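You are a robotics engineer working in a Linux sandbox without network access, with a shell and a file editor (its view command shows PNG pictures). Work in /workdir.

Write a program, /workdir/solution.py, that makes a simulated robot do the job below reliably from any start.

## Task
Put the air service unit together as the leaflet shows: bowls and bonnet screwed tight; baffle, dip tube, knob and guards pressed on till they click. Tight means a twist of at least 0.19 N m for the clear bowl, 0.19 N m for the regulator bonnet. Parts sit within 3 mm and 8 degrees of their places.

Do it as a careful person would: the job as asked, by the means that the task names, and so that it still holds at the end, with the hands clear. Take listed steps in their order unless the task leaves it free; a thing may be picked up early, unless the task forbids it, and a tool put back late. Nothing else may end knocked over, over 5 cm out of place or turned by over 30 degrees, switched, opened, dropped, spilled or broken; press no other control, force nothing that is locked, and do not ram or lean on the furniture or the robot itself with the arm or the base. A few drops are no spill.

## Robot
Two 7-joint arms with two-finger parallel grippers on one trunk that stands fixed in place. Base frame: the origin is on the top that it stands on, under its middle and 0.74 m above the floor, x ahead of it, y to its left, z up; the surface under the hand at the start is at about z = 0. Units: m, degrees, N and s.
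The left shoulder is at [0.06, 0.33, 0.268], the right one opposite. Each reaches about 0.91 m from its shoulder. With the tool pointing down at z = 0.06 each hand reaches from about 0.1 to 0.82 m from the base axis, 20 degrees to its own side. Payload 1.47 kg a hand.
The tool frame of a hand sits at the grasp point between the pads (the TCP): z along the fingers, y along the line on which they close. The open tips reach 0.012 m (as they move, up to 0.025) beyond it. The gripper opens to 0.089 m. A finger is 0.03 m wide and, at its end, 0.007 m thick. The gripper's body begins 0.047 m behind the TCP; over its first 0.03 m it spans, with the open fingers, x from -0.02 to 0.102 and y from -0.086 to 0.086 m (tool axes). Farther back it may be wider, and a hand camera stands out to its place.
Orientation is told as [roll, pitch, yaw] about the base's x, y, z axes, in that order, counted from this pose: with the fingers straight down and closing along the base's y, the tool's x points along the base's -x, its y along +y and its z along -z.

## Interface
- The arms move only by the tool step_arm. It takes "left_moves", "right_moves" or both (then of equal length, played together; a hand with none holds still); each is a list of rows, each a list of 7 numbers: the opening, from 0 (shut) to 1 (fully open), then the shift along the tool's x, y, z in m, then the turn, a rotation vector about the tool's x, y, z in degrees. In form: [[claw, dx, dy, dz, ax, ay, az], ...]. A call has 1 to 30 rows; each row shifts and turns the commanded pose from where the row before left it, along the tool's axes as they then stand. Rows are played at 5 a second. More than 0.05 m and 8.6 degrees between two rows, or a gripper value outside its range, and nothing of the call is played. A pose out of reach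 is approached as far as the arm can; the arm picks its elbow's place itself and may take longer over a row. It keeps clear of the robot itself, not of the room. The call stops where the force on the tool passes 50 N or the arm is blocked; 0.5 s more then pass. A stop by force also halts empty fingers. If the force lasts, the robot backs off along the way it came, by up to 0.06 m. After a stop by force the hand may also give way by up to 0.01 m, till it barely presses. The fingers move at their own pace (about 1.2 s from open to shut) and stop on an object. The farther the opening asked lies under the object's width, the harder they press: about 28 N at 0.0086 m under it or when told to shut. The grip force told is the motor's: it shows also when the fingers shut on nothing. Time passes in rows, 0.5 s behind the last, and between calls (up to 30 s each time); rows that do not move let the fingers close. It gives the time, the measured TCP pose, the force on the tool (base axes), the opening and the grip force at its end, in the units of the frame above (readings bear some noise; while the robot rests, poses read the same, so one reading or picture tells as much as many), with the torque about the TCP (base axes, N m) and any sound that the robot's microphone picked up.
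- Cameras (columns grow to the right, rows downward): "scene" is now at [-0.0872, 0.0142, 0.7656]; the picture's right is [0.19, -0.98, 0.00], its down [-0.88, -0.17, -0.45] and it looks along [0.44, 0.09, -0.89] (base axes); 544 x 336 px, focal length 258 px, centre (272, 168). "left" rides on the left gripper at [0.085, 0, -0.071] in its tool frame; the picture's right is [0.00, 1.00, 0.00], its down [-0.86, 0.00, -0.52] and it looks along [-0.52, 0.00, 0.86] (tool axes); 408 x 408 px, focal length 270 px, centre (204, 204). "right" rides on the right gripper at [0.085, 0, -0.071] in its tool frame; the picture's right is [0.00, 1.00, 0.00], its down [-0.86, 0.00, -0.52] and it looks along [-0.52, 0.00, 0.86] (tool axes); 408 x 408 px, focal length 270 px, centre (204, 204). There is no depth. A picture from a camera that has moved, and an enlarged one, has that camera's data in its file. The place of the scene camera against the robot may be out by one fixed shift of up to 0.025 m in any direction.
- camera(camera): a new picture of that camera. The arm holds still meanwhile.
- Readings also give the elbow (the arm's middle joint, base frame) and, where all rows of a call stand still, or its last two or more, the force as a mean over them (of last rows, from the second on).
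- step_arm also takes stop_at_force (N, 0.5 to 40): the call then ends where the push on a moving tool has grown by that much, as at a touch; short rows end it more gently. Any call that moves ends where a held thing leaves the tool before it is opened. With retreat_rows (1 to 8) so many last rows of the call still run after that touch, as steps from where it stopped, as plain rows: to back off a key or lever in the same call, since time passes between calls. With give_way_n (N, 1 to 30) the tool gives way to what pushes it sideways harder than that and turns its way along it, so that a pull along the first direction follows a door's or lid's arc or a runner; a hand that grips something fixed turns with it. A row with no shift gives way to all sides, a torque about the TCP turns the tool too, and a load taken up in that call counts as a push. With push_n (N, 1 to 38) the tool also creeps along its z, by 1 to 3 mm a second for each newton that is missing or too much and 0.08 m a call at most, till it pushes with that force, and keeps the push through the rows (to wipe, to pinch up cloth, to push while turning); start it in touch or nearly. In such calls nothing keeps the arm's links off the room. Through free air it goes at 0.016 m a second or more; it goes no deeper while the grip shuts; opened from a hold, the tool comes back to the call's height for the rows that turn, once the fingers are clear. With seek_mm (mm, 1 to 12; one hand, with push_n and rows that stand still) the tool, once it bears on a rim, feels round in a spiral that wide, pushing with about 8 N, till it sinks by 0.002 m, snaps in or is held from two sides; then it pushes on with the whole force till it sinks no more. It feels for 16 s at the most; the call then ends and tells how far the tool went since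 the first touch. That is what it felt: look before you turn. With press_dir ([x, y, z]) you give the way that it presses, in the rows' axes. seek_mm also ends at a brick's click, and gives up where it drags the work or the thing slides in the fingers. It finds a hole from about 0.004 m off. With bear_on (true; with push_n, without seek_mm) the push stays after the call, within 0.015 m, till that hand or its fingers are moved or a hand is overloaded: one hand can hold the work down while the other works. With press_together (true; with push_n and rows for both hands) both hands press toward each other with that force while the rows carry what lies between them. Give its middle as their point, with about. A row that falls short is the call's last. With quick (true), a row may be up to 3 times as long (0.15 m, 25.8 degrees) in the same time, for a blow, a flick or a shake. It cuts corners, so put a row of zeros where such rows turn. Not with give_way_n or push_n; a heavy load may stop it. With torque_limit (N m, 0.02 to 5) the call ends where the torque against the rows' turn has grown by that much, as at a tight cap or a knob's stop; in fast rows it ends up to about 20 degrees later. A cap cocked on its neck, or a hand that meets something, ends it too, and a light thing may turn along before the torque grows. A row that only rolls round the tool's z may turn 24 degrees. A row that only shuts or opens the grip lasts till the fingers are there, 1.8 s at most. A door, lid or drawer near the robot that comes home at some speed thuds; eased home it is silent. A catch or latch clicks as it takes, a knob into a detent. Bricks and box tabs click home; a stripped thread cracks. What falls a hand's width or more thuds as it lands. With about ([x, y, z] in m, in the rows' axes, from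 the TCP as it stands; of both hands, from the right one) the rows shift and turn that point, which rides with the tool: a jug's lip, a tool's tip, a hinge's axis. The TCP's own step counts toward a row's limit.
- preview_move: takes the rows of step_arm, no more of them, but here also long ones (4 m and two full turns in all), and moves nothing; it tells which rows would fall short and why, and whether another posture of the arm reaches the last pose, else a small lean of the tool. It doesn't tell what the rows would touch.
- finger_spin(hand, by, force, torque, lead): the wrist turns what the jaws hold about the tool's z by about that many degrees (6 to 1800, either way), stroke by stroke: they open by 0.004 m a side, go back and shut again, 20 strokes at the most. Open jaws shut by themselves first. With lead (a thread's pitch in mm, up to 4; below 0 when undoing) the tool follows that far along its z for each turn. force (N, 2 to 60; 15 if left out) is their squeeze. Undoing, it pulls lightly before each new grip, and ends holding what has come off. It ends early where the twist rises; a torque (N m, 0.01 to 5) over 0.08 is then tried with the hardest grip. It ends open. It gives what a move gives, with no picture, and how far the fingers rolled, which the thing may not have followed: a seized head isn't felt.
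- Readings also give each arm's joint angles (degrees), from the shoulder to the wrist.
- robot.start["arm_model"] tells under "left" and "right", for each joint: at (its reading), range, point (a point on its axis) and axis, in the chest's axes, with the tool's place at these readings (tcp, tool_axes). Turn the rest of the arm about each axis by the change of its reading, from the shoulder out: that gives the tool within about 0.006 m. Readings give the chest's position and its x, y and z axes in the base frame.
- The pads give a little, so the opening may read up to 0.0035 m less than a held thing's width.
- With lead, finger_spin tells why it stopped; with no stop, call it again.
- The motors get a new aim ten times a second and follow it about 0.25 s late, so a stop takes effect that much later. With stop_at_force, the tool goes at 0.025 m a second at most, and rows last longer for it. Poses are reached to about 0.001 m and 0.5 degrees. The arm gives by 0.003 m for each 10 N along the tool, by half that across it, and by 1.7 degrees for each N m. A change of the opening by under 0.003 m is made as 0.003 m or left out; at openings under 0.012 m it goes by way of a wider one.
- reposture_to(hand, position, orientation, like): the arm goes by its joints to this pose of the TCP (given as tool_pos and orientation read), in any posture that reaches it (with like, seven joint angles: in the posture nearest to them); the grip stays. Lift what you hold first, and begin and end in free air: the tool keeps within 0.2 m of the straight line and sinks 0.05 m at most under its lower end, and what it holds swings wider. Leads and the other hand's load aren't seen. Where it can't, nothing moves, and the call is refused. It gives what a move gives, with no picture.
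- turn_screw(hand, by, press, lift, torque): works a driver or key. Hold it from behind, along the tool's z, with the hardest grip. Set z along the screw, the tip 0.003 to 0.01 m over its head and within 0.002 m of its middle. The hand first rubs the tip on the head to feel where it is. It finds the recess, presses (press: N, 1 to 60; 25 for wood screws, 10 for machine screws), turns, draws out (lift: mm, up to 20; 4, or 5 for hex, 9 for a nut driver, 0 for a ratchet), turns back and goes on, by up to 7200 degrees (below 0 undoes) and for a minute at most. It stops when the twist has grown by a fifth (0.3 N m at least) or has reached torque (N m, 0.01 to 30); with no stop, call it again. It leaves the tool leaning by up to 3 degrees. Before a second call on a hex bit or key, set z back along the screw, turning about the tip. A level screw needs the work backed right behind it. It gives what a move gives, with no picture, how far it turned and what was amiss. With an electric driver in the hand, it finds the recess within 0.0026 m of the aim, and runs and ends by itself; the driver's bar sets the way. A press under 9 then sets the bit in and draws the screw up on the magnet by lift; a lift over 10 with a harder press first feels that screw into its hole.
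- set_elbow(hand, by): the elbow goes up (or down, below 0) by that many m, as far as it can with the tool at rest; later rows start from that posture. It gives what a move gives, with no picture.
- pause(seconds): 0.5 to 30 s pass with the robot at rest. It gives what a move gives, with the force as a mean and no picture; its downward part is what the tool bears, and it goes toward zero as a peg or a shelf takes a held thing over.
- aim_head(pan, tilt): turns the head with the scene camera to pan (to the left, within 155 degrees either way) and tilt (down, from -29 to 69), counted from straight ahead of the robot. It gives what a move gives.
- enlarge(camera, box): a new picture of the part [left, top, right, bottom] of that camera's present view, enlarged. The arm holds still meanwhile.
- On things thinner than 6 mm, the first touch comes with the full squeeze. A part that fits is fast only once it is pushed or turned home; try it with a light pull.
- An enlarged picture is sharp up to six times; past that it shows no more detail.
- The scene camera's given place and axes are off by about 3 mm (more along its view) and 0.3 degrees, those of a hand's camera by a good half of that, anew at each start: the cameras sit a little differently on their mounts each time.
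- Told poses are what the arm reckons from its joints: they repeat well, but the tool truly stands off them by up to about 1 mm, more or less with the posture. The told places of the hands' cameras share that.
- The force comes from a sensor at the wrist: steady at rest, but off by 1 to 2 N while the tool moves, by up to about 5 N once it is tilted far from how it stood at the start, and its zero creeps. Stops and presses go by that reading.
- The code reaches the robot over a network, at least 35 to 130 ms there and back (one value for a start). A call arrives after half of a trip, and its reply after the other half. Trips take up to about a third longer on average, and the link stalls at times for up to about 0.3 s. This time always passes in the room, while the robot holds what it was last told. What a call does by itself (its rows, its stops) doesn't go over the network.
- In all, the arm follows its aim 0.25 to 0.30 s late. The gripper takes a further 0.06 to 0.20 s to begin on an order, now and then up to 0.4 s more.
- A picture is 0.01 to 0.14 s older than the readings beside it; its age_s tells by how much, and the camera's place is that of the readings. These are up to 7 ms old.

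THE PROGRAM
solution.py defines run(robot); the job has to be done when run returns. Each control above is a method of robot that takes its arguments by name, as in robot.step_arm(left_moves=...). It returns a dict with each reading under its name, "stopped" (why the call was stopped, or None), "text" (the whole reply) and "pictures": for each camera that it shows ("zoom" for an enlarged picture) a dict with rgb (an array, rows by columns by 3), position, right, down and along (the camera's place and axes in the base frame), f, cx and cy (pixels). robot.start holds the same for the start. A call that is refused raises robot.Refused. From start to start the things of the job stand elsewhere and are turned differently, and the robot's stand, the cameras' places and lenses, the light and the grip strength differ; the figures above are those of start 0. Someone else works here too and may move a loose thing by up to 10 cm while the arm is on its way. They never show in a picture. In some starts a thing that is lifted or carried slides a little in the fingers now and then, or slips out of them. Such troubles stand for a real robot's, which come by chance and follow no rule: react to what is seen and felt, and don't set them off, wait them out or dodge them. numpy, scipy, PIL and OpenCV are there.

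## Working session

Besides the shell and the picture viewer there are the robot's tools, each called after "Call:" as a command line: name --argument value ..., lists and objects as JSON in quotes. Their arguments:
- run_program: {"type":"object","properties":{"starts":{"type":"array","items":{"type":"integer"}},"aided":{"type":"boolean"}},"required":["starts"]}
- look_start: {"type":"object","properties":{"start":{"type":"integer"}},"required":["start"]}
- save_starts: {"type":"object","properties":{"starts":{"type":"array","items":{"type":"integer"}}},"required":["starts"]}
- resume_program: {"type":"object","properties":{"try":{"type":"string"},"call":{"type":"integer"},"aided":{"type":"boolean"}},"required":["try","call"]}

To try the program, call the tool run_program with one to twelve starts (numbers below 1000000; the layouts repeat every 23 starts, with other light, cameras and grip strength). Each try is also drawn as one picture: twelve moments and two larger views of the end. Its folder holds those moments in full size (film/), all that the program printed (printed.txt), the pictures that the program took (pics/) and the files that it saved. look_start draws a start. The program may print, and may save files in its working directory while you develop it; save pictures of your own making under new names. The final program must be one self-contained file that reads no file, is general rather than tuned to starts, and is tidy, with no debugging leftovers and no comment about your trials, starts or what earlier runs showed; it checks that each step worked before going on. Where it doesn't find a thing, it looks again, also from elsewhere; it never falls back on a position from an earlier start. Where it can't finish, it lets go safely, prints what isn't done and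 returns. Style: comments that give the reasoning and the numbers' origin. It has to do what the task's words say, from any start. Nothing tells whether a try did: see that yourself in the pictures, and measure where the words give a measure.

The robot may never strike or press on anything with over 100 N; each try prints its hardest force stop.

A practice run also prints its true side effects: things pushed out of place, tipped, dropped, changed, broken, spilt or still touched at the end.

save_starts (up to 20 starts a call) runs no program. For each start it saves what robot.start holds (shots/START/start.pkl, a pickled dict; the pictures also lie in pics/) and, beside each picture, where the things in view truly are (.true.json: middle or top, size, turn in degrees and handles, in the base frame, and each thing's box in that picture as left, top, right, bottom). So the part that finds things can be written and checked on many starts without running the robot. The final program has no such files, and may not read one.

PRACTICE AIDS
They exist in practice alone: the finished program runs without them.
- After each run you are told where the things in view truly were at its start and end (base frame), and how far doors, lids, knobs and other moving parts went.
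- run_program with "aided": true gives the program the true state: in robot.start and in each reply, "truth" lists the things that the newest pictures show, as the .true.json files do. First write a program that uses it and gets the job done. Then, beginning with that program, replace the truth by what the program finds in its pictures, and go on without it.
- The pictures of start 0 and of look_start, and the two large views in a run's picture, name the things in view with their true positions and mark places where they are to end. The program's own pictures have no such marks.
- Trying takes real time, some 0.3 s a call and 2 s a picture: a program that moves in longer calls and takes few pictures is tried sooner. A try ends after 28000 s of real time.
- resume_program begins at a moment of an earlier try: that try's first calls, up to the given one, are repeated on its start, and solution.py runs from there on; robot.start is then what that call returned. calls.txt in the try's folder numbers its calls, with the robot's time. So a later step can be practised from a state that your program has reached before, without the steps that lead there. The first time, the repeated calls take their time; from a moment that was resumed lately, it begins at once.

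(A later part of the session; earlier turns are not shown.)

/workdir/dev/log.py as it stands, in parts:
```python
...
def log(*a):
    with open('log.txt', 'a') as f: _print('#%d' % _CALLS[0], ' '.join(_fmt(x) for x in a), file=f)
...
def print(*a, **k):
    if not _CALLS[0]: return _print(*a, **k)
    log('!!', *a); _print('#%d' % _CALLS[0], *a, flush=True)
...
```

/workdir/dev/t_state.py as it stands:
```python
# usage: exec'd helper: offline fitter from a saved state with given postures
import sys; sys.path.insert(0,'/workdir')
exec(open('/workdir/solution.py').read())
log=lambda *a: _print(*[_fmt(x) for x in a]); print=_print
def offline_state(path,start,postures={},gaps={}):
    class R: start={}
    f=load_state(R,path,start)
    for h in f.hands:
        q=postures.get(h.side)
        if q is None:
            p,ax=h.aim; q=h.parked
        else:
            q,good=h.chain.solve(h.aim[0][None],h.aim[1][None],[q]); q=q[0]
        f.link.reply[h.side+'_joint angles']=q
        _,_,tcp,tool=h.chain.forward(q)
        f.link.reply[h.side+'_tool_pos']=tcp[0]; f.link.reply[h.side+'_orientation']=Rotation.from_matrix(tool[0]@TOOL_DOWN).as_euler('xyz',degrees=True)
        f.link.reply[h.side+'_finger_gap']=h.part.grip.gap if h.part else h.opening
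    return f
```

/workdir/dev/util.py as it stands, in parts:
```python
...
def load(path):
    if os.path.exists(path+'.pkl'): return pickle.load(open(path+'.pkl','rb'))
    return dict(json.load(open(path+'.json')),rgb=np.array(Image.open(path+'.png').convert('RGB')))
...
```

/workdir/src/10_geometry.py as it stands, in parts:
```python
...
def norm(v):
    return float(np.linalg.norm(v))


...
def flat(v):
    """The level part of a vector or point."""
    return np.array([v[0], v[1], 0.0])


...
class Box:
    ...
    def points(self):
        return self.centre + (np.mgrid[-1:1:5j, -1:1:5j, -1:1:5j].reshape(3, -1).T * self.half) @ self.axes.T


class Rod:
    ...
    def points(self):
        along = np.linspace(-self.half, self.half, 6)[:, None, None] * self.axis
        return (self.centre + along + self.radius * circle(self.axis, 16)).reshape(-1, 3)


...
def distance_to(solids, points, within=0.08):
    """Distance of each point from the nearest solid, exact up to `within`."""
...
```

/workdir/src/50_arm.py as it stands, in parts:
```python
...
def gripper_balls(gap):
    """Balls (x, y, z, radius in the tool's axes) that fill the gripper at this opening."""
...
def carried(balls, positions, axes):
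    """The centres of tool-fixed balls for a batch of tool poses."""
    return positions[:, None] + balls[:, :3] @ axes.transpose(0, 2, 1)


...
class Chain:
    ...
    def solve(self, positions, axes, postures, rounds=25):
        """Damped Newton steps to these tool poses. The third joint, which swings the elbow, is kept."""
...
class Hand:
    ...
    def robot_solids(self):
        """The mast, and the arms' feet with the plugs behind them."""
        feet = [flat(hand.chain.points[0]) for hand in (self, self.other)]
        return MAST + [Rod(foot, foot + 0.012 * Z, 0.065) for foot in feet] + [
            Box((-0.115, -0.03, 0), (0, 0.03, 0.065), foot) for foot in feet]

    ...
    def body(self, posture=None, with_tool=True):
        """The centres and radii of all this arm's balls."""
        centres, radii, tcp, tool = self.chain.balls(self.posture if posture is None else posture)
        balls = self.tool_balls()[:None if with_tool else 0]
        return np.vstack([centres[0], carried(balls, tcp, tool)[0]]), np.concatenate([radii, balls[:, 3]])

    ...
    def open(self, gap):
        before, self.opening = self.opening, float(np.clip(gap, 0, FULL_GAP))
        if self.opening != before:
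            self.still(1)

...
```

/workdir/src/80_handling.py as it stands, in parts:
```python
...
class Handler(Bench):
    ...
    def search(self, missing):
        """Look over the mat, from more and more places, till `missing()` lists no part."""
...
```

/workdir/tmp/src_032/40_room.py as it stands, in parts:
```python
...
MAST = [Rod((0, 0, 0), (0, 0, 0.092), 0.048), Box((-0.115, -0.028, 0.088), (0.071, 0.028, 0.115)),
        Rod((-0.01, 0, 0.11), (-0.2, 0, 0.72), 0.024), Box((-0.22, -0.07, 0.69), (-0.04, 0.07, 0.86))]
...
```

```bash
cd /workdir && cat > tmp/guard.py <<'E'
import re, collections
exec(open('/workdir/dev/t_state.py').read())
f=offline_state('038_start34/state329',11)
H={h.side:h for h in f.hands}
data=[]; why=collections.Counter()
for s in (0,11):
    for d in pickle.load(open('/workdir/runs/039_start%d/probe.pkl'%s,'rb')):
        m=re.search(r'\(row (\d+): (.*?); short by ([\d.]+) m and ([\d.]+)',d['text'])
        if not m: why['none']+=1; continue
        row,reason,short=int(m[1]),m[2],float(m[3]); why[d['name'],reason[:30], row>1]+=1
        if 'body' not in reason or row<2: continue
        h=H[d['side']]; p=d['low']+d['way']*(0.005*(row-1)-min(short,0.005))
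        q,good=h.chain.solve(p[None],d['axes'][None],[d['posture']])
        data.append((d,h,p,q[0],good[0],short))
for k,v in sorted(why.items(),key=str): print(k,v)
rows=[]
for d,h,p,q,good,short in data:
    balls=gripper_balls(d['gap']); c=carried(balls,p[None],d['axes'][None])[0]
    ac,ar,_,_=h.chain.balls(q); ac=ac[0]
    oc,orad=h.other.body(d['other']); own_c,own_r=ac[:13],ar[:13]
    allc=np.vstack([c,ac[13:]]); allr=np.concatenate([balls[:,3],ar[13:]])
    names=['g%d'%i for i in range(len(c))]+['a%d'%i for i in range(13,len(ar))]
    res=[]
    for nm,sol in (('puck',MAST[:1]),('brkt',MAST[1:2]),('pole',MAST[2:3]),('feet',h.robot_solids()[4:6]),('plug',h.robot_solids()[6:])):
        g=distance_to(sol,allc,0.2)-allr; res.append((g.min(),nm,g.argmin()))
    for nm,cc,rr in (('other',oc,orad),('own',own_c,own_r)):
        g=np.linalg.norm(allc[:,None]-cc,axis=2)-allr[:,None]-rr
        if nm=='own': g[len(c):len(c)+13]=1
        i,j=np.unravel_index(g.argmin(),g.shape); res.append((g.min(),nm+str(j),i))
    res.sort(); g,nm,i=res[0]
    rows.append((d['name'],nm,g*1000,names[i],(balls[i,:4]*1000).round() if i<len(c) else '',allc[i].round(3),d['side'],'2nd',res[1][1],round(res[1][0]*1000),good))
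for r in sorted(rows,key=lambda r:(r[0],r[1],r[2]))[::3]: print(r[0],r[1],'%.0f'%r[2],*r[3:])
E
python3 tmp/guard.py
```

```text
('mast', "the arm would meet the robot's", True) 390
('mast', 'joint 1, 4 at its end (1 is at', True) 1
('mast', 'the arm would meet the other a', False) 1
('other', "the arm would meet the robot's", False) 1
('other', "the arm would meet the robot's", True) 338
('other', 'the arm is stretched', False) 2
('other', 'the arm is stretched', True) 3
('other', 'the arm would meet the other a', False) 1
('other', 'the arm would meet the other a', True) 47
('own', "the arm would meet the robot's", False) 16
('own', "the arm would meet the robot's", True) 317
('own', 'joint 1, 4 at its end (1 is at', False) 2
('own', 'joint 1, 4 at its end (1 is at', True) 6
('own', 'joint 2, 4 at its end (1 is at', False) 3
('own', 'joint 2, 4 at its end (1 is at', True) 3
('own', 'joint 2, 4, 7 at its end (1 is', False) 1
('own', 'joint 4 at its end (1 is at th', False) 5
('own', 'joint 4 at its end (1 is at th', True) 28
('own', 'joint 4, 7 at its end (1 is at', False) 4
('own', 'joint 4, 7 at its end (1 is at', True) 7
mast brkt -38 g89 [  0. -30. -72.  25.] [ 0.053 -0.009  0.101] right 2nd puck -23 True
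mast brkt -37 g89 [  0. -30. -72.  25.] [ 0.053 -0.013  0.1  ] right 2nd puck -23 True
mast brkt -36 g43 [  0.  30. -72.  25.] [0.06  0.001 0.103] right 2nd puck -21 True
mast brkt -36 g89 [  0. -30. -72.  25.] [ 0.06  -0.007  0.099] right 2nd puck -13 True
mast brkt -36 g89 [  0. -30. -72.  25.] [ 0.06  -0.013  0.101] right 2nd puck -15 True
mast brkt -36 g89 [  0. -30. -72.  25.] [0.057 0.003 0.099] right 2nd puck -18 True
mast brkt -35 g89 [  0. -30. -72.  25.] [ 0.047 -0.018  0.098] right 2nd puck -24 True
mast brkt -35 g89 [  0. -30. -72.  25.] [ 0.05  -0.018  0.101] right 2nd puck -24 True
mast brkt -34 g43 [  0.  30. -72.  25.] [0.058 0.003 0.106] left 2nd puck -21 True
mast brkt -34 g43 [  0.  30. -72.  25.] [0.062 0.017 0.106] left 2nd puck -11 True
mast brkt -33 g94 [ 94.   0. -81.  21.] [0.042 0.012 0.103] left 2nd puck -10 False
mast brkt -33 g43 [  0.  30. -72.  25.] [ 0.063 -0.01   0.106] right 2nd puck -22 True
mast brkt -32 g89 [  0. -30. -72.  25.] [0.055 0.021 0.103] right 2nd puck -21 True
mast brkt -31 g89 [  0. -30. -72.  25.] [ 0.054 -0.022  0.105] right 2nd puck -23 True
mast brkt -31 g94 [ 94.   0. -81.  21.] [0.041 0.014 0.098] left 2nd puck -15 True
mast brkt -30 g43 [  0.  30. -72.  25.] [0.066 0.013 0.102] right 2nd puck -10 True
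mast brkt -30 g93 [-45.   0. -99.  27.] [0.057 0.025 0.112] left 2nd puck -17 True
mast brkt -29 g43 [  0.  30. -72.  25.] [ 0.067 -0.001  0.101] left 2nd puck -13 True
mast brkt -28 g92 [  0.   0. -72.  25.] [ 0.066 -0.025  0.101] left 2nd puck -18 True
mast brkt -27 g43 [  0.  30. -72.  25.] [0.069 0.011 0.105] left 2nd puck -17 True
mast brkt -27 g94 [ 94.   0. -81.  21.] [0.042 0.003 0.109] left 2nd puck -4 True
mast brkt -26 g89 [  0. -30. -72.  25.] [-0.089  0.027  0.094] left 2nd pole -21 True
mast brkt -26 g89 [  0. -30. -72.  25.] [0.056 0.027 0.104] left 2nd puck -14 True
mast brkt -25 g90 [   0.  -22. -100.   32.] [0.078 0.029 0.116] left 2nd puck -20 False
mast brkt -24 g93 [-45.   0. -99.  27.] [0.045 0.    0.118] left 2nd puck -6 True
mast brkt -24 g43 [  0.  30. -72.  25.] [ 0.072 -0.022  0.106] right 2nd puck -14 True
mast brkt -23 g36 [  0.  59. -50.  12.] [0.049 0.017 0.103] left 2nd puck -1 True
mast brkt -23 g36 [  0.  59. -50.  12.] [0.055 0.012 0.104] left 2nd puck 2 True
mast brkt -23 g43 [  0.  30. -72.  25.] [-0.07   0.03   0.096] left 2nd pole -11 True
mast brkt -22 g43 [  0.  30. -72.  25.] [0.074 0.023 0.103] right 2nd puck -15 True
mast brkt -22 g43 [  0.  30. -72.  25.] [0.074 0.01  0.106] left 2nd puck -9 True
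mast brkt -21 g93 [-45.   0. -99.  27.] [0.04  0.002 0.121] left 2nd puck -10 True
mast brkt -21 g43 [  0.  30. -72.  25.] [ 0.075 -0.001  0.104] left 2nd puck -10 True
mast brkt -21 g89 [  0. -30. -72.  25.] [0.053 0.032 0.105] left 2nd puck -12 True
mast brkt -20 g43 [  0.  30. -72.  25.] [0.076 0.022 0.108] left 2nd puck -11 True
mast brkt -20 g94 [ 94.   0. -81.  21.] [0.031 0.014 0.116] left 2nd pole -1 True
mast brkt -20 g36 [  0.  59. -50.  12.] [0.061 0.007 0.107] left 2nd puck 5 True
mast brkt -19 g39 [-15.  42. -55.   9.] [0.059 0.017 0.098] left 2nd puck -5 True
mast brkt -19 g94 [ 94.   0. -81.  21.] [ 0.032 -0.007  0.117] left 2nd pole -1 True
mast brkt -18 g36 [  0.  59. -50.  12.] [0.055 0.022 0.107] left 2nd puck 5 True
mast brkt -18 g92 [  0.   0. -72.  25.] [0.078 0.03  0.099] right 2nd puck 3 True
mast brkt -17 g89 [  0. -30. -72.  25.] [-0.067  0.036  0.098] left 2nd pole -13 True
mast brkt -16 g43 [  0.  30. -72.  25.] [-0.064  0.037  0.1  ] left 2nd puck -6 True
mast brkt -16 g94 [ 94.   0. -81.  21.] [ 0.02  -0.022  0.12 ] left 2nd pole -7 True
mast brkt -16 g90 [   0.  -22. -100.   32.] [ 0.069 -0.031  0.131] left 2nd puck -8 True
mast brkt -16 g92 [  0.   0. -72.  25.] [ 0.076 -0.036  0.099] right 2nd puck -13 True
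mast brkt -15 g42 [ 15.  42. -55.   9.] [ 0.065 -0.001  0.095] left 2nd puck -5 True
mast brkt -15 g39 [-15.  42. -55.   9.] [ 0.065 -0.001  0.096] right 2nd puck -4 True
mast brkt -15 g89 [  0. -30. -72.  25.] [ 0.081 -0.027  0.091] left 2nd puck 1 True
mast brkt -14 g93 [-45.   0. -99.  27.] [ 0.024 -0.022  0.128] left 2nd pole -8 True
mast brkt -13 g92 [  0.   0. -72.  25.] [0.078 0.037 0.102] right 2nd puck -13 True
mast brkt -13 g93 [-45.   0. -99.  27.] [ 0.069 -0.024  0.129] right 2nd puck 0 True
mast brkt -13 g88 [ 15. -42. -55.   9.] [0.062 0.024 0.094] left 2nd puck -1 True
mast brkt -13 g92 [  0.   0. -72.  25.] [0.069 0.04  0.101] right 2nd puck -9 True
mast brkt -12 g42 [ 15.  42. -55.   9.] [0.068 0.023 0.1  ] left 2nd puck 8 True
mast brkt -12 g89 [  0. -30. -72.  25.] [-0.088  0.041  0.092] left 2nd puck 2 True
mast brkt -12 g43 [  0.  30. -72.  25.] [ 0.084 -0.01   0.098] left 2nd puck 4 True
mast brkt -11 g82 [  0. -48. -40.  12.] [0.057 0.026 0.087] right 2nd puck 0 True
mast brkt -11 g38 [-15.  25. -55.   9.] [ 0.053 -0.026  0.091] right 2nd puck -8 True
mast brkt -10 g85 [-15. -42. -55.   9.] [0.07  0.027 0.096] right 2nd puck -2 True
mast brkt -10 g90 [   0.  -22. -100.   32.] [0.081 0.042 0.129] right 2nd puck -6 True
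mast brkt -10 g92 [  0.   0. -72.  25.] [ 0.07  -0.043  0.1  ] left 2nd puck -9 False
mast brkt -10 g88 [ 15. -42. -55.   9.] [ 0.065 -0.027  0.089] right 2nd puck 1 True
mast brkt -9 g87 [ 15. -25. -55.   9.] [ 0.071 -0.017  0.093] left 2nd puck -3 False
mast brkt -9 g89 [  0. -30. -72.  25.] [-0.096  0.044  0.094] left 2nd puck 2 True
mast brkt -9 g89 [  0. -30. -72.  25.] [-0.073  0.044  0.096] left 2nd puck -5 True
mast brkt -9 g43 [  0.  30. -72.  25.] [0.087 0.03  0.099] right 2nd puck -1 True
mast brkt -8 g94 [ 94.   0. -81.  21.] [ 0.024 -0.012  0.128] right 2nd pole -5 True
mast brkt -8 g93 [-45.   0. -99.  27.] [ 0.071 -0.03   0.134] right 2nd puck -1 True
mast brkt -8 g89 [  0. -30. -72.  25.] [ 0.088 -0.005  0.089] left 2nd puck 3 True
mast brkt -7 g92 [  0.   0. -72.  25.] [ 0.08  -0.043  0.1  ] left 2nd puck 2 False
mast brkt -7 g88 [ 15. -42. -55.   9.] [ 0.065 -0.03   0.09 ] right 2nd puck 6 True
mast brkt -6 g39 [-15.  42. -55.   9.] [0.056 0.031 0.09 ] left 2nd puck 2 True
mast brkt -6 g41 [ 15.  25. -55.   9.] [0.074 0.022 0.096] right 2nd puck 1 False
mast brkt -6 g84 [-15. -25. -55.   9.] [0.074 0.022 0.088] right 2nd puck -3 True
mast brkt -5 g39 [-15.  42. -55.   9.] [ 0.075 -0.025  0.096] right 2nd puck 4 True
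mast brkt -5 g36 [  0.  48. -40.  12.] [ 0.076 -0.016  0.083] right 2nd puck 2 True
mast brkt -4 g40 [ 15.   8. -55.   9.] [ 0.07  -0.032  0.087] left 2nd puck 0 True
mast brkt -4 g89 [  0. -30. -72.  25.] [ 0.081 -0.032  0.07 ] right 2nd puck -3 False
mast brkt -4 g82 [  0. -48. -40.  12.] [0.059 0.036 0.087] right 2nd puck 1 True
mast brkt -3 g82 [  0. -59. -50.  12.] [ 0.056 -0.037  0.105] right 2nd puck 6 True
mast brkt -3 g85 [-15. -42. -55.   9.] [-0.048  0.034  0.09 ] left 2nd puck 2 True
mast brkt -2 g85 [-15. -42. -55.   9.] [0.071 0.035 0.096] right 2nd puck -2 True
mast brkt -2 g82 [  0. -59. -50.  12.] [ 0.08  -0.033  0.109] right 2nd puck 6 True
mast brkt -1 g86 [ 15.  -8. -55.   9.] [ 0.076 -0.028  0.082] right 2nd puck 4 True
mast brkt -1 g88 [ 15. -42. -55.   9.] [0.079 0.024 0.092] left 2nd puck 6 True
mast brkt -0 g35 [  0.  35. -34.  12.] [ 0.074 -0.038  0.082] right 2nd puck 3 True
mast brkt 0 g94 [ 94.   0. -81.  21.] [-0.134 -0.03   0.125] right 2nd puck 1 True
mast brkt 1 g85 [-15. -42. -55.   9.] [0.069 0.038 0.097] right 2nd puck 2 True
mast brkt 3 g80 [  0. -36. -31.  12.] [ 0.084 -0.033  0.085] right 2nd puck 5 True
mast brkt 5 g88 [ 15. -42. -55.   9.] [ 0.085 -0.005  0.087] left 2nd puck 5 True
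mast own5 42 a26  [ 0.154 -0.225  0.258] right 2nd puck 59 False
mast pole -28 a25  [-0.062  0.035  0.297] left 2nd brkt -20 True
mast pole -10 g94 [ 94.   0. -81.  21.] [0.021 0.004 0.127] left 2nd brkt -9 False
mast pole -8 g94 [ 94.   0. -81.  21.] [ 0.013 -0.023  0.13 ] left 2nd brkt -6 True
mast pole -4 g94 [ 94.   0. -81.  21.] [0.023 0.006 0.141] left 2nd brkt -3 False
mast puck -25 g82 [  0. -48. -40.  12.] [0.028 0.022 0.078] left 2nd brkt -19 False
mast puck -22 g82 [  0. -48. -40.  12.] [ 0.02  -0.032  0.079] right 2nd brkt -15 True
mast puck -21 g82 [  0. -48. -40.  12.] [0.031 0.024 0.078] left 2nd brkt -11 True
mast puck -19 g82 [  0. -48. -40.  12.] [0.034 0.023 0.077] left 2nd brkt -9 False
mast puck -19 g85 [-15. -42. -55.   9.] [-0.027  0.026  0.082] left 2nd brkt -17 True
mast puck -18 g39 [-15.  42. -55.   9.] [ 0.022 -0.032  0.082] left 2nd brkt -18 True
mast puck -16 g82 [  0. -59. -50.  12.] [-0.021  0.039  0.085] left 2nd brkt -1 True
mast puck -15 g82 [  0. -59. -50.  12.] [-0.035  0.026  0.089] left 2nd brkt -13 True
mast puck -15 g36 [  0.  48. -40.  12.] [-0.04   0.021  0.071] left 2nd brkt -14 True
mast puck -14 g82 [  0. -48. -40.  12.] [-0.029  0.036  0.08 ] left 2nd brkt 0 True
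mast puck -13 g39 [-15.  42. -55.   9.] [ 0.008 -0.043  0.073] left 2nd brkt -13 True
mast puck -10 g82 [  0. -59. -50.  12.] [-0.035  0.033  0.094] left 2nd brkt -7 True
mast puck -7 g46 [-13.  -4.  22.   4.] [0.024 0.038 0.018] right 2nd brkt 21 True
mast puck -4 g36 [  0.  48. -40.  12.] [-0.018 -0.053  0.082] right 2nd brkt 13 True
mast puck -2 g24 [13.  4. 22.  4.] [ 0.043 -0.025  0.018] left 2nd brkt 0 False
mast puck -1 g70 [13. -4. 22.  4.] [0.05  0.01  0.021] left 2nd brkt 11 True
mast puck -0 g70 [13. -4. 22.  4.] [0.052 0.005 0.022] left 2nd brkt 7 True
mast puck -0 g70 [13. -4. 22.  4.] [0.052 0.003 0.024] left 2nd brkt 14 True
mast puck 1 g70 [13. -4. 22.  4.] [0.052 0.013 0.022] left 2nd brkt 5 True
mast puck 2 g24 [13.  4. 22.  4.] [-0.036 -0.04   0.02 ] right 2nd brkt 11 False
mast puck 3 g24 [13. 18. 22.  4.] [0.054 0.005 0.032] right 2nd brkt 5 True
mast puck 3 g24 [13.  4. 22.  4.] [-0.028 -0.047  0.023] right 2nd brkt 19 False
mast puck 3 g70 [13. -4. 22.  4.] [0.051 0.021 0.022] left 2nd brkt 5 True
mast puck 4 g24 [13. 18. 22.  4.] [0.045 0.032 0.028] right 2nd brkt 4 False
mast puck 4 g24 [13.  4. 22.  4.] [-0.032 -0.046  0.036] right 2nd plug 38 True
mast puck 4 g70 [13. -4. 22.  4.] [0.042 0.038 0.025] left 2nd brkt 8 False
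mast puck 4 g0 [-13.   4.  22.   4.] [-0.036 -0.043  0.011] right 2nd brkt 17 False
mast puck 4 g0 [-13.   4.  22.   4.] [0.05  0.027 0.026] left 2nd brkt 21 True
mast puck 5 g70 [ 13. -18.  22.   4.] [ 0.049 -0.029  0.04 ] right 2nd brkt 19 True
mast puck 5 g46 [-13. -18.  22.   4.] [ 0.044 -0.036  0.039] right 2nd brkt 5 True
mast puck 5 g70 [ 13. -18.  22.   4.] [ 0.037 -0.044  0.036] right 2nd brkt 16 True
mast puck 6 g70 [ 13. -18.  22.   4.] [ 0.051 -0.027  0.039] right 2nd brkt 7 True
mast puck 6 g24 [13. 18. 22.  4.] [ 0.057 -0.007  0.032] right 2nd brkt 16 True
mast puck 6 g24 [13. 18. 22.  4.] [0.057 0.012 0.033] right 2nd brkt 18 True
other brkt -12 a26  [0.084 0.021 0.147] right 2nd feet -3 True
other feet -5 g70 [13. -4. 22.  4.] [0.077 0.269 0.01 ] right 2nd other0 8 True
other feet -3 g24 [13.  4. 22.  4.] [0.082 0.268 0.009] right 2nd other0 12 True
other feet -2 g70 [13. -4. 22.  4.] [0.105 0.281 0.012] right 2nd other0 16 True
other feet -1 g70 [13. -4. 22.  4.] [0.075 0.264 0.013] right 2nd other0 11 True
other feet -0 g70 [13. -4. 22.  4.] [0.095 0.271 0.011] right 2nd other0 17 True
other feet 1 g70 [13. -4. 22.  4.] [0.096 0.271 0.014] right 2nd other0 13 True
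other feet 2 g46 [-13.  -4.  22.   4.] [0.118 0.29  0.012] right 2nd other0 19 True
other feet 2 g70 [13. -4. 22.  4.] [0.098 0.27  0.01 ] right 2nd other0 19 True
other feet 2 g64 [ 7. -4. 22.  4.] [0.085 0.265 0.016] right 2nd other0 10 True
other feet 3 g46 [-13.  -4.  22.   4.] [0.102 0.272 0.014] right 2nd other0 19 True
other feet 3 g24 [13.  4. 22.  4.] [ 0.109 -0.277  0.013] left 2nd other0 20 True
other feet 4 g46 [-13.  -4.  22.   4.] [0.093 0.272 0.019] right 2nd other0 13 True
other feet 4 g52 [-6. -4. 22.  4.] [0.089 0.267 0.019] right 2nd other0 10 True
other feet 4 g0 [-13.   4.  22.   4.] [ 0.109 -0.275  0.012] left 2nd other1 18 True
other feet 5 g0 [-13.   4.  22.   4.] [0.099 0.268 0.016] right 2nd other0 17 True
other feet 6 g18 [ 7.  4. 22.  4.] [0.091 0.266 0.019] right 2nd other0 13 True
other feet 6 g18 [ 7.  4. 22.  4.] [ 0.102 -0.268  0.013] left 2nd other0 22 True
other feet 6 g70 [13. -4. 22.  4.] [0.082 0.258 0.01 ] right 2nd other1 16 True
other feet 7 g70 [13. -4. 22.  4.] [0.091 0.263 0.017] right 2nd other0 17 True
other feet 7 g58 [ 0. -4. 22.  4.] [ 0.087 -0.259  0.013] left 2nd other1 13 False
other feet 8 g58 [ 0. -4. 22.  4.] [ 0.095 -0.261  0.013] left 2nd other1 14 False
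other feet 8 g64 [ 7. -4. 22.  4.] [0.091 0.259 0.013] right 2nd other1 19 True
other feet 9 g70 [13. -4. 22.  4.] [0.098 0.262 0.011] right 2nd other1 24 True
other feet 10 g70 [ 13. -18.  22.   4.] [0.076 0.255 0.019] right 2nd other1 19 True
other feet 10 g58 [ 0. -4. 22.  4.] [0.097 0.261 0.016] right 2nd other1 22 True
other feet 10 g0 [-13.  18.  22.   4.] [ 0.118 -0.278  0.018] left 2nd other2 16 True
other feet 10 g24 [13.  4. 22.  4.] [ 0.11  -0.269  0.01 ] left 2nd other1 20 True
other feet 10 g46 [-13.  -4.  22.   4.] [0.12  0.278 0.011] right 2nd other1 23 True
other feet 11 g18 [ 7.  4. 22.  4.] [0.11  0.271 0.021] right 2nd other0 19 False
other feet 11 g46 [-13.  -4.  22.   4.] [ 0.105 -0.263  0.01 ] left 2nd other1 13 False
other feet 12 g70 [13. -4. 22.  4.] [0.085 0.253 0.009] right 2nd other1 15 True
other feet 12 g24 [13.  4. 22.  4.] [ 0.114 -0.27   0.01 ] left 2nd other1 19 True
other feet 12 g46 [-13.  -4.  22.   4.] [ 0.123 -0.278  0.012] left 2nd other1 20 True
other feet 12 g46 [-13. -18.  22.   4.] [ 0.098 -0.259  0.018] left 2nd other0 25 True
other feet 13 g70 [ 13. -18.  22.   4.] [0.088 0.255 0.02 ] right 2nd other1 19 True
other feet 13 g58 [  0. -18.  22.   4.] [0.078 0.256 0.025] right 2nd other0 17 True
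other feet 13 g24 [13.  4. 22.  4.] [ 0.129 -0.289  0.02 ] left 2nd other0 26 True
other feet 15 g58 [ 0. -4. 22.  4.] [ 0.099 -0.256  0.012] left 2nd other1 16 False
other feet 15 g18 [ 7.  4. 22.  4.] [ 0.101 -0.256  0.012] left 2nd other1 17 True
other feet 16 g0 [-13.  18.  22.   4.] [0.123 0.282 0.026] right 2nd other0 24 True
other feet 16 g46 [-13.  -4.  22.   4.] [ 0.14  -0.337  0.025] left 2nd other0 25 True
other feet 17 g58 [  0. -18.  22.   4.] [0.092 0.258 0.027] right 2nd other0 19 True
other feet 17 g70 [13. -4. 22.  4.] [0.103 0.256 0.01 ] right 2nd other1 30 True
other feet 18 g0 [-13.  18.  22.   4.] [ 0.126 -0.284  0.028] left 2nd other0 25 True
other feet 19 g12 [ 0.  4. 22.  4.] [ 0.11  -0.257  0.014] left 2nd other1 23 True
other feet 22 g46 [-13.  -4.  22.   4.] [ 0.14  -0.303  0.03 ] left 2nd other0 28 True
other feet 26 g64 [  7. -18.  22.   4.] [0.128 0.269 0.026] right 2nd other0 30 True
other feet 30 g76 [  0. -22.   7.   8.] [0.125 0.259 0.033] right 2nd other0 33 True
other other0 13 g46 [-13.  -4.  22.   4.] [0.078 0.264 0.032] right 2nd feet 14 True
other other0 16 g46 [-13.  -4.  22.   4.] [0.065 0.259 0.04 ] right 2nd feet 21 True
other other0 18 g64 [  7. -18.  22.   4.] [0.067 0.256 0.037] right 2nd feet 19 True
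other other1 10 g82 [  0. -48. -40.  12.] [ 0.074 -0.257  0.082] left 2nd feet 19 True
other other1 12 g82 [  0. -48. -40.  12.] [0.083 0.258 0.084] right 2nd feet 12 True
other other1 13 g82 [  0. -48. -40.  12.] [ 0.088 -0.258  0.086] left 2nd feet 15 False
other other1 13 g82 [  0. -59. -50.  12.] [ 0.087 -0.257  0.082] left 2nd feet 33 True
other other1 14 g36 [  0.  48. -40.  12.] [ 0.108 -0.268  0.084] left 2nd feet 16 True
other other1 15 g36 [  0.  59. -50.  12.] [0.075 0.253 0.083] right 2nd feet 16 True
other other1 16 g36 [  0.  48. -40.  12.] [ 0.096 -0.259  0.087] left 2nd feet 16 True
other other1 16 g82 [  0. -59. -50.  12.] [ 0.092 -0.256  0.081] left 2nd feet 31 True
other other1 16 g82 [  0. -48. -40.  12.] [ 0.112 -0.268  0.084] left 2nd feet 28 True
other other1 16 g36 [  0.  48. -40.  12.] [ 0.108 -0.265  0.086] left 2nd feet 20 True
other other1 17 g82 [  0. -48. -40.  12.] [ 0.11  -0.266  0.085] left 2nd feet 27 True
other other1 17 g82 [  0. -48. -40.  12.] [ 0.11  -0.265  0.083] left 2nd feet 32 True
other other1 18 g82 [  0. -48. -40.  12.] [ 0.122 -0.277  0.079] left 2nd feet 40 True
other other1 18 g82 [  0. -48. -40.  12.] [ 0.119 -0.273  0.077] left 2nd feet 43 True
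other other1 19 g82 [  0. -59. -50.  12.] [ 0.091 -0.253  0.088] left 2nd feet 27 True
other other1 19 g36 [  0.  59. -50.  12.] [0.098 0.256 0.084] right 2nd feet 42 True
other other1 20 g82 [  0. -48. -40.  12.] [ 0.105 -0.26   0.076] left 2nd feet 32 True
other other1 20 g94 [ 94.   0. -81.  21.] [ 0.15  -0.343  0.104] left 2nd feet 75 True
other other1 20 g94 [ 94.   0. -81.  21.] [0.151 0.326 0.106] right 2nd feet 76 True
other other1 20 g82 [  0. -48. -40.  12.] [ 0.128 -0.28   0.082] left 2nd feet 39 True
other other1 22 g85 [-15. -42. -55.   9.] [ 0.124 -0.278  0.088] left 2nd feet 37 True
other other1 22 g36 [  0.  48. -40.  12.] [0.146 0.319 0.086] right 2nd feet 27 True
other other1 29 g81 [  0. -47. -40.  12.] [0.148 0.299 0.089] right 2nd feet 33 True
other other1 31 g81 [  0. -47. -40.  12.] [0.152 0.307 0.078] right 2nd feet 31 False
other other2 2 g93 [-45.   0. -99.  27.] [ 0.125 -0.283  0.139] left 2nd feet 11 True
other other2 4 g93 [-45.   0. -99.  27.] [ 0.12  -0.273  0.127] left 2nd feet 22 True
other other2 4 g94 [ 94.   0. -81.  21.] [ 0.103 -0.266  0.14 ] left 2nd feet 45 True
other other2 5 g93 [-45.   0. -99.  27.] [ 0.113 -0.266  0.14 ] left 2nd feet 5 True
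other other2 5 g93 [-45.   0. -99.  27.] [ 0.139 -0.299  0.13 ] left 2nd feet 34 True
other other2 7 g94 [ 94.   0. -81.  21.] [ 0.125 -0.283  0.124] left 2nd plug 68 True
other other2 8 g94 [ 94.   0. -81.  21.] [ 0.11  -0.268  0.115] left 2nd plug 57 True
other other2 8 g94 [ 94.   0. -81.  21.] [ 0.119 -0.273  0.129] left 2nd feet 64 True
other other2 9 g94 [ 94.   0. -81.  21.] [0.102 0.263 0.15 ] right 2nd feet 15 True
other other2 9 g94 [ 94.   0. -81.  21.] [ 0.116 -0.27   0.137] left 2nd feet 47 True
other other2 10 g94 [ 94.   0. -81.  21.] [ 0.134 -0.294  0.123] left 2nd plug 73 True
other other2 10 g93 [-45.   0. -99.  27.] [ 0.13  -0.275  0.141] left 2nd feet 11 True
other other2 11 g94 [ 94.   0. -81.  21.] [ 0.137 -0.296  0.124] left 2nd plug 76 True
other other2 12 g93 [-45.   0. -99.  27.] [ 0.144 -0.294  0.128] left 2nd feet 33 True
other other2 13 g94 [ 94.   0. -81.  21.] [ 0.138 -0.3    0.111] left 2nd plug 70 True
other other2 15 g94 [ 94.   0. -81.  21.] [ 0.145 -0.306  0.132] left 2nd feet 64 True
other other2 15 g94 [ 94.   0. -81.  21.] [ 0.146 -0.311  0.12 ] left 2nd plug 81 True
other other2 15 g94 [ 94.   0. -81.  21.] [0.148 0.323 0.127] right 2nd feet 62 True
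other other2 16 g94 [ 94.   0. -81.  21.] [ 0.147 -0.315  0.119] left 2nd feet 70 True
other other2 16 g94 [ 94.   0. -81.  21.] [0.148 0.323 0.118] right 2nd feet 67 True
other other2 17 g94 [ 94.   0. -81.  21.] [ 0.15  -0.327  0.133] left 2nd feet 56 True
other other2 18 g94 [ 94.   0. -81.  21.] [0.15  0.33  0.119] right 2nd feet 77 True
other other2 21 g94 [ 94.   0. -81.  21.] [0.142 0.371 0.108] right 2nd feet 36 True
other other7 -5 a26  [0.191 0.267 0.286] right 2nd feet 48 True
other other7 0 a28  [ 0.126 -0.213  0.274] left 2nd feet 15 True
other other7 5 a28  [ 0.141 -0.212  0.268] left 2nd feet 41 False
other other7 10 a27  [0.184 0.194 0.269] right 2nd feet 31 True
other other7 13 a26  [0.195 0.212 0.254] right 2nd feet 42 True
other other7 15 a26  [0.201 0.219 0.26 ] right 2nd feet 45 True
other other7 17 a26  [ 0.127 -0.169  0.249] left 2nd feet 44 True
other other7 21 a26  [0.211 0.241 0.269] right 2nd feet 39 True
other other7 24 a26  [0.213 0.24  0.268] right 2nd feet 40 True
other pole -62 a18  [-0.066  0.006  0.298] left 2nd feet 18 True
other pole -51 a18  [-0.062  0.007  0.333] left 2nd feet 5 True
other pole -48 a18  [-0.075  0.018  0.349] left 2nd other1 15 True
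other pole -43 a18  [-0.063  0.011  0.361] left 2nd other1 20 True
other pole -17 a18  [-0.074  0.05   0.363] left 2nd brkt 29 True
own feet -3 g70 [13. -4. 22.  4.] [ 0.094 -0.274  0.013] right 2nd own0 14 True
own feet -2 g18 [ 7.  4. 22.  4.] [0.074 0.396 0.011] left 2nd own1 10 True
own feet -0 g0 [-13.   4.  22.   4.] [0.097 0.385 0.016] left 2nd own0 13 True
own feet 0 g58 [ 0. -4. 22.  4.] [0.069 0.398 0.014] left 2nd own0 5 True
own feet 1 g70 [13. -4. 22.  4.] [ 0.103 -0.275  0.014] right 2nd own0 17 True
own feet 3 g70 [13. -4. 22.  4.] [ 0.027 -0.393  0.01 ] right 2nd own1 13 True
own feet 3 g0 [-13.   4.  22.   4.] [0.092 0.395 0.015] left 2nd own0 19 False
own feet 4 g0 [-13.   4.  22.   4.] [ 0.122 -0.293  0.017] right 2nd own0 19 True
own feet 5 g46 [-13. -18.  22.   4.] [ 0.102 -0.273  0.019] right 2nd own0 18 False
own feet 6 g24 [13.  4. 22.  4.] [0.128 0.304 0.018] left 2nd own0 18 True
own feet 6 g24 [13.  4. 22.  4.] [0.128 0.298 0.014] left 2nd own0 21 True
own feet 6 g0 [-13.   4.  22.   4.] [ 0.131 -0.304  0.014] right 2nd own0 23 False
own feet 7 g0 [-13.   4.  22.   4.] [0.11  0.387 0.016] left 2nd own0 22 False
own feet 7 g24 [13.  4. 22.  4.] [0.135 0.327 0.015] left 2nd own0 20 True
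own feet 7 g70 [13. -4. 22.  4.] [ 0.123 -0.286  0.012] right 2nd own0 25 True
own feet 7 g70 [13. -4. 22.  4.] [ 0.12  -0.282  0.012] right 2nd own0 25 True
own feet 8 g64 [ 7. -4. 22.  4.] [0.024 0.396 0.019] left 2nd own3 10 False
own feet 9 g0 [-13.  18.  22.   4.] [ 0.104 -0.391  0.02 ] right 2nd own5 9 False
own feet 9 g24 [13.  4. 22.  4.] [0.134 0.31  0.018] left 2nd own0 22 True
own feet 10 g70 [13. -4. 22.  4.] [0.137 0.345 0.017] left 2nd own0 25 False
own feet 10 g46 [-13. -18.  22.   4.] [ 0.131 -0.365  0.016] right 2nd own2 16 False
own feet 11 g70 [13. -4. 22.  4.] [0.137 0.34  0.021] left 2nd own0 23 True
own feet 12 g70 [13. -4. 22.  4.] [ 0.135 -0.356  0.019] right 2nd own1 19 False
own feet 12 g24 [13.  4. 22.  4.] [ 0.019 -0.398  0.02 ] right 2nd own0 21 True
own feet 13 g64 [ 7. -4. 22.  4.] [ 0.132 -0.367  0.019] right 2nd own0 25 True
own feet 14 g24 [13.  4. 22.  4.] [0.14  0.343 0.021] left 2nd own0 23 True
own feet 14 g70 [13. -4. 22.  4.] [ 0.137 -0.356  0.02 ] right 2nd own2 18 False
own feet 15 g70 [13. -4. 22.  4.] [ 0.141 -0.346  0.02 ] right 2nd own1 24 True
own feet 15 g64 [ 7. -4. 22.  4.] [0.005 0.39  0.022] left 2nd own2 21 True
own feet 18 g0 [-13.   4.  22.   4.] [ 0.12  -0.267  0.014] right 2nd own1 23 False
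own feet 19 g46 [-13.  -4.  22.   4.] [0.042 0.244 0.012] left 2nd plug 25 True
own feet 19 g0 [-13.  18.  22.   4.] [0.111 0.269 0.031] left 2nd own0 24 True
own feet 23 g0 [-13.  18.  22.   4.] [0.125 0.278 0.032] left 2nd own0 26 True
own feet 29 g24 [13. 18. 22.  4.] [0.13  0.28  0.038] left 2nd own0 30 True
own own0 20 g36 [  0.  48. -40.  12.] [0.11  0.264 0.051] left 2nd feet 31 False
own own0 21 g36 [  0.  48. -40.  12.] [0.117 0.269 0.053] left 2nd feet 30 False
own own0 23 g0 [-13.  18.  22.   4.] [0.109 0.267 0.043] left 2nd feet 30 True
own own0 29 g18 [ 7. 18. 22.  4.] [0.121 0.273 0.052] left 2nd feet 34 True
own own1 7 g82 [  0. -48. -40.  12.] [0.072 0.4   0.081] left 2nd feet 11 False
own own1 10 g82 [  0. -48. -40.  12.] [0.076 0.402 0.083] left 2nd feet 15 False
own own1 12 g36 [  0.  48. -40.  12.] [0.093 0.398 0.084] left 2nd feet 14 False
own own1 13 g94 [ 94.   0. -81.  21.] [ 0.052 -0.246  0.1  ] right 2nd feet 15 True
own own1 14 g82 [  0. -48. -40.  12.] [0.036 0.256 0.085] left 2nd feet 24 False
own own1 15 g82 [  0. -48. -40.  12.] [0.034 0.256 0.083] left 2nd feet 28 False
own own1 17 g82 [  0. -48. -40.  12.] [0.021 0.259 0.084] left 2nd feet 25 False
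own own1 18 g82 [  0. -48. -40.  12.] [0.026 0.256 0.077] left 2nd feet 30 True
own own1 20 g36 [  0.  48. -40.  12.] [ 0.024 -0.255  0.082] right 2nd feet 36 False
own own1 21 g82 [  0. -48. -40.  12.] [ 0.126 -0.277  0.079] right 2nd feet 42 False
own own1 23 g36 [  0.  59. -50.  12.] [0.134 0.291 0.107] left 2nd feet 27 False
own own1 23 g82 [  0. -48. -40.  12.] [0.01  0.259 0.08 ] left 2nd plug 32 False
own own1 24 g94 [ 94.   0. -81.  21.] [-0.006 -0.399  0.096] right 2nd plug 29 True
own own1 28 g36 [  0.  59. -50.  12.] [0.147 0.304 0.099] left 2nd feet 38 False
own own2 4 g93 [-45.   0. -99.  27.] [ 0.067 -0.248  0.138] right 2nd feet 13 False
own own2 5 g94 [ 94.   0. -81.  21.] [0.049 0.406 0.145] left 2nd feet 37 True
own own2 6 g94 [ 94.   0. -81.  21.] [0.063 0.408 0.14 ] left 2nd feet 28 True
own own2 6 g94 [ 94.   0. -81.  21.] [0.058 0.406 0.152] left 2nd feet 11 True
own own2 7 g94 [ 94.   0. -81.  21.] [ 0.138 -0.314  0.142] right 2nd feet 37 False
own own2 8 g94 [ 94.   0. -81.  21.] [0.085 0.407 0.123] left 2nd feet 34 False
own own2 9 g94 [ 94.   0. -81.  21.] [ 0.139 -0.315  0.142] right 2nd feet 37 False
own own2 9 g94 [ 94.   0. -81.  21.] [0.065 0.41  0.148] left 2nd feet 23 True
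own own2 10 g94 [ 94.   0. -81.  21.] [ 0.008 -0.392  0.144] right 2nd feet 32 False
own own2 11 g94 [ 94.   0. -81.  21.] [ 0.05  -0.413  0.125] right 2nd plug 59 False
own own2 11 g94 [ 94.   0. -81.  21.] [ 0.131 -0.287  0.144] right 2nd feet 48 False
own own2 11 g94 [ 94.   0. -81.  21.] [ 0.133 -0.288  0.137] right 2nd feet 61 False
own own2 12 g94 [ 94.   0. -81.  21.] [0.113 0.268 0.152] left 2nd feet 17 False
own own2 12 g93 [-45.   0. -99.  27.] [ 0.151 -0.339  0.131] right 2nd feet 26 False
own own2 14 g94 [ 94.   0. -81.  21.] [0.101 0.257 0.153] left 2nd feet 27 False
own own2 15 g93 [-45.   0. -99.  27.] [ 0.153 -0.324  0.135] right 2nd feet 22 False
own own2 15 g93 [-45.   0. -99.  27.] [ 0.154 -0.316  0.13 ] right 2nd feet 19 False
own own2 16 g93 [-45.   0. -99.  27.] [ 0.155 -0.324  0.121] right 2nd feet 21 False
own own2 31 g94 [ 94.   0. -81.  21.] [0.161 0.306 0.124] left 2nd feet 95 False
own own5 -1 a26  [ 0.135 -0.392  0.282] right 2nd feet 62 False
own own5 1 a26  [ 0.067 -0.232  0.288] right 2nd feet 14 False
own own5 1 a26  [ 0.096 -0.237  0.282] right 2nd feet 63 False
own own5 2 a26  [ 0.063 -0.231  0.29 ] right 2nd feet 24 False
own own5 2 a26  [0.073 0.429 0.288] left 2nd feet 32 False
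own own5 3 a26  [ 0.037 -0.232  0.285] right 2nd plug 48 False
own own5 3 a26  [ 0.105 -0.239  0.284] right 2nd feet 58 False
own own5 3 a26  [0.067 0.43  0.288] left 2nd feet 23 False
own own5 4 a26  [0.121 0.412 0.278] left 2nd feet 84 False
own own5 4 a26  [ 0.058 -0.431  0.284] right 2nd feet 59 False
own own5 4 a26  [0.162 0.334 0.287] left 2nd feet 37 False
own own5 4 a26  [ 0.162 -0.339  0.284] right 2nd feet 65 False
own own5 5 a26  [0.078 0.431 0.287] left 2nd feet 44 False
own own5 5 a26  [0.162 0.319 0.286] left 2nd feet 49 False
own own5 5 a26  [ 0.045 -0.227  0.28 ] right 2nd puck 63 False
own own5 6 a26  [ 0.114 -0.241  0.285] right 2nd feet 45 False
own own5 6 a26  [ 0.063 -0.434  0.282] right 2nd feet 69 False
own own5 6 a26  [0.029 0.232 0.286] left 2nd feet 37 False
own own5 7 a26  [ 0.107 -0.237  0.288] right 2nd feet 50 False
own own5 7 a26  [ 0.013 -0.236  0.282] right 2nd plug 61 False
own own5 7 a26  [0.065 0.434 0.288] left 2nd feet 16 False
own own5 8 a26  [0.059 0.225 0.284] left 2nd feet 48 False
own own5 9 a26  [ 0.026 -0.229  0.285] right 2nd plug 53 False
own own5 9 a26  [0.165 0.322 0.29 ] left 2nd feet 21 False
own own5 9 a26  [-0.006  0.245  0.276] left 2nd brkt 47 False
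own own5 10 a26  [0.066 0.437 0.288] left 2nd feet 17 False
own own5 10 a26  [-0.016  0.254  0.285] left 2nd plug 32 False
own own5 12 a26  [0.002 0.237 0.282] left 2nd puck 53 False
own own5 12 a26  [ 0.124 -0.241  0.288] right 2nd feet 24 False
own own5 13 a26  [0.165 0.29  0.275] left 2nd feet 97 False
own own5 18 a26  [-0.007  0.237  0.284] left 2nd plug 56 False
own own5 20 a26  [-0.02   0.244  0.282] left 2nd plug 61 False
own own5 30 a26  [ 0.141 -0.429  0.285] right 2nd feet 34 False
own own7 20 a26  [ 0.06  -0.467  0.283] right 2nd plug 64 False
own plug 24 g82 [  0. -48. -40.  12.] [-0.006  0.266  0.074] left 2nd own5 25 False
```

```bash
cd /workdir && cat > tmp/guard2.py <<'E'
exec(open('/workdir/tmp/guard.py').read().split('for k,v in sorted')[0])
S=[]
for d,h,p,q,good,short in data:
    if d['name']=='mast': continue
    foot=flat((h if d['name']=='own' else h.other).chain.points[0])
    ac,ar,_,_=h.chain.balls(q); ac=ac[0]
    if (distance_to(MAST,ac[13:],0.2)-ar[13:]).min()<0.0: continue
    if np.linalg.norm(ac[26]-(foot+0.268*Z))<0.135: continue
    S.append((p-foot,d['axes'],d['gap']))
P=np.array([s[0] for s in S]); A=np.array([s[1] for s in S]); G=np.array([s[2] for s in S])
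pickle.dump((P,A,G),open('tmp/guard_s.pkl','wb')); print(len(P))
# distance from the base axis of candidate tool points, for samples in which the tips are nearest
for g in (0,0.03):
    m=G==g; balls=gripper_balls(g); c=carried(balls,P[m],A[m]); r=np.hypot(c[...,0],c[...,1])-balls[:,3]
    i=r.argmin(1); tip=balls[i,2]>0
    d=-P[m]*[1,1,0]; d/=np.linalg.norm(d,axis=1,keepdims=True); dt=np.einsum('nij,ni->nj',A[m],d)
    print(g,tip.sum())
    o=np.argsort(r.min(1)[tip])
    for k in o[::6]: print('  raw %.0f tcp r %.0f z %.0f dir'%(r.min(1)[tip][k]*1000,np.hypot(*P[m][tip][k,:2])*1000,P[m][tip][k,2]*1000),dt[tip][k].round(2))
E
python3 tmp/guard2.py
```

```text
493
0 144
  raw 55 tcp r 84 z 29 dir [0.72 0.02 0.7 ]
  raw 60 tcp r 86 z 24 dir [ 0.8  -0.34  0.5 ]
  raw 61 tcp r 86 z 30 dir [-0.41  0.65  0.64]
  raw 62 tcp r 87 z 31 dir [-0.9  -0.11  0.42]
  raw 63 tcp r 89 z 26 dir [ 0.44 -0.64  0.63]
  raw 64 tcp r 90 z 32 dir [ 0.31 -0.56  0.77]
  raw 64 tcp r 91 z 52 dir [-0.73 -0.32  0.6 ]
  raw 65 tcp r 94 z 30 dir [0.68 0.33 0.66]
  raw 66 tcp r 89 z 45 dir [-0.76 -0.51  0.41]
  raw 67 tcp r 95 z 30 dir [0.49 0.46 0.74]
  raw 67 tcp r 92 z 27 dir [-0.35 -0.69  0.64]
  raw 68 tcp r 93 z 31 dir [0.58 0.56 0.59]
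  raw 68 tcp r 95 z 27 dir [-0.68 -0.41  0.61]
  raw 68 tcp r 94 z 25 dir [ 0.65 -0.56  0.51]
  raw 69 tcp r 91 z 26 dir [-0.15  0.74  0.65]
  raw 70 tcp r 94 z 27 dir [-0.5  -0.7   0.51]
  raw 71 tcp r 96 z 28 dir [ 0.87 -0.1   0.48]
  raw 71 tcp r 93 z 28 dir [0.01 0.72 0.7 ]
  raw 72 tcp r 100 z 29 dir [ 0.74 -0.16  0.65]
  raw 73 tcp r 102 z 29 dir [ 0.7  -0.18  0.69]
  raw 73 tcp r 98 z 31 dir [0.08 0.58 0.81]
  raw 74 tcp r 98 z 32 dir [-0.71 -0.58  0.41]
  raw 75 tcp r 101 z 31 dir [-0.8  -0.34  0.49]
  raw 76 tcp r 104 z 38 dir [ 0.6  -0.48  0.64]
0.03 38
  raw 67 tcp r 99 z 33 dir [-0.78 -0.45  0.43]
  raw 71 tcp r 103 z 37 dir [-0.14 -0.83  0.54]
  raw 73 tcp r 105 z 34 dir [-0.29 -0.87  0.39]
  raw 75 tcp r 109 z 38 dir [-0.08  0.73  0.68]
  raw 78 tcp r 113 z 63 dir [-0.46 -0.68  0.57]
  raw 79 tcp r 109 z 64 dir [-0.18 -0.92  0.34]
  raw 82 tcp r 117 z 36 dir [0.37 0.56 0.74]
```

```bash
cd /workdir && cat > tmp/guard3.py <<'E'
import pickle, numpy as np
from scipy.optimize import least_squares
P,A,G=pickle.load(open('tmp/guard_s.pkl','rb'))
m=G==0; P,A=P[m],A[m]
def model(x,soft=0.001):
    b=x[:-3].reshape(-1,4); b=np.vstack([b,b*[1,-1,1,1]])
    c=P[:,None]+b[:,:3]@A.transpose(0,2,1)
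    rad=np.hypot(c[...,0],c[...,1]); z=c[...,2]
    d=rad-0.063-b[:,3]-x[-3]*z
    return -soft*np.log(np.exp(-d/soft+0).sum(1)+1e-300)
rng=np.random.default_rng(0); best=None
init=np.array([[0.01,0.004,0.02,0.01],[-0.01,0.004,0.02,0.01],[0,0.048,-0.04,0.015],[0.09,0,-0.08,0.02],[-0.045,0,-0.1,0.025],[0,0.02,0,0.012]])
for t in range(6):
    x=np.concatenate([(init+rng.normal(0,0.003,init.shape)*(t>0)).ravel(),[0,0,0]])
    r=least_squares(lambda x:np.concatenate([model(x),0.02*(x[:-3]-init.ravel()),x[-2:]]),x,loss='soft_l1',f_scale=0.002)
    if best is None or r.cost<best.cost: best=r
e=model(best.x)*1000
print((best.x[:-3].reshape(-1,4)*1000).round(1),best.x[-3:],np.percentile(e,[2,10,25,50,75,90,98]).round(1))
E
python3 tmp/guard3.py
```

```text
[[ 15.7  -0.   43.2  -4.5]
 [-23.5  10.1  11.8   8.1]
 [ -3.7  37.2 -50.5  38.3]
 [ 93.   11.6 -88.8  29.3]
 [-47.9   6.9 -99.5  26.3]
 [ 19.9  35.8 -29.1  19.2]] [-0.07345522  0.          0.        ] [-9.6 -5.5 -2.9  0.1  2.3  4.2  8.6]
```

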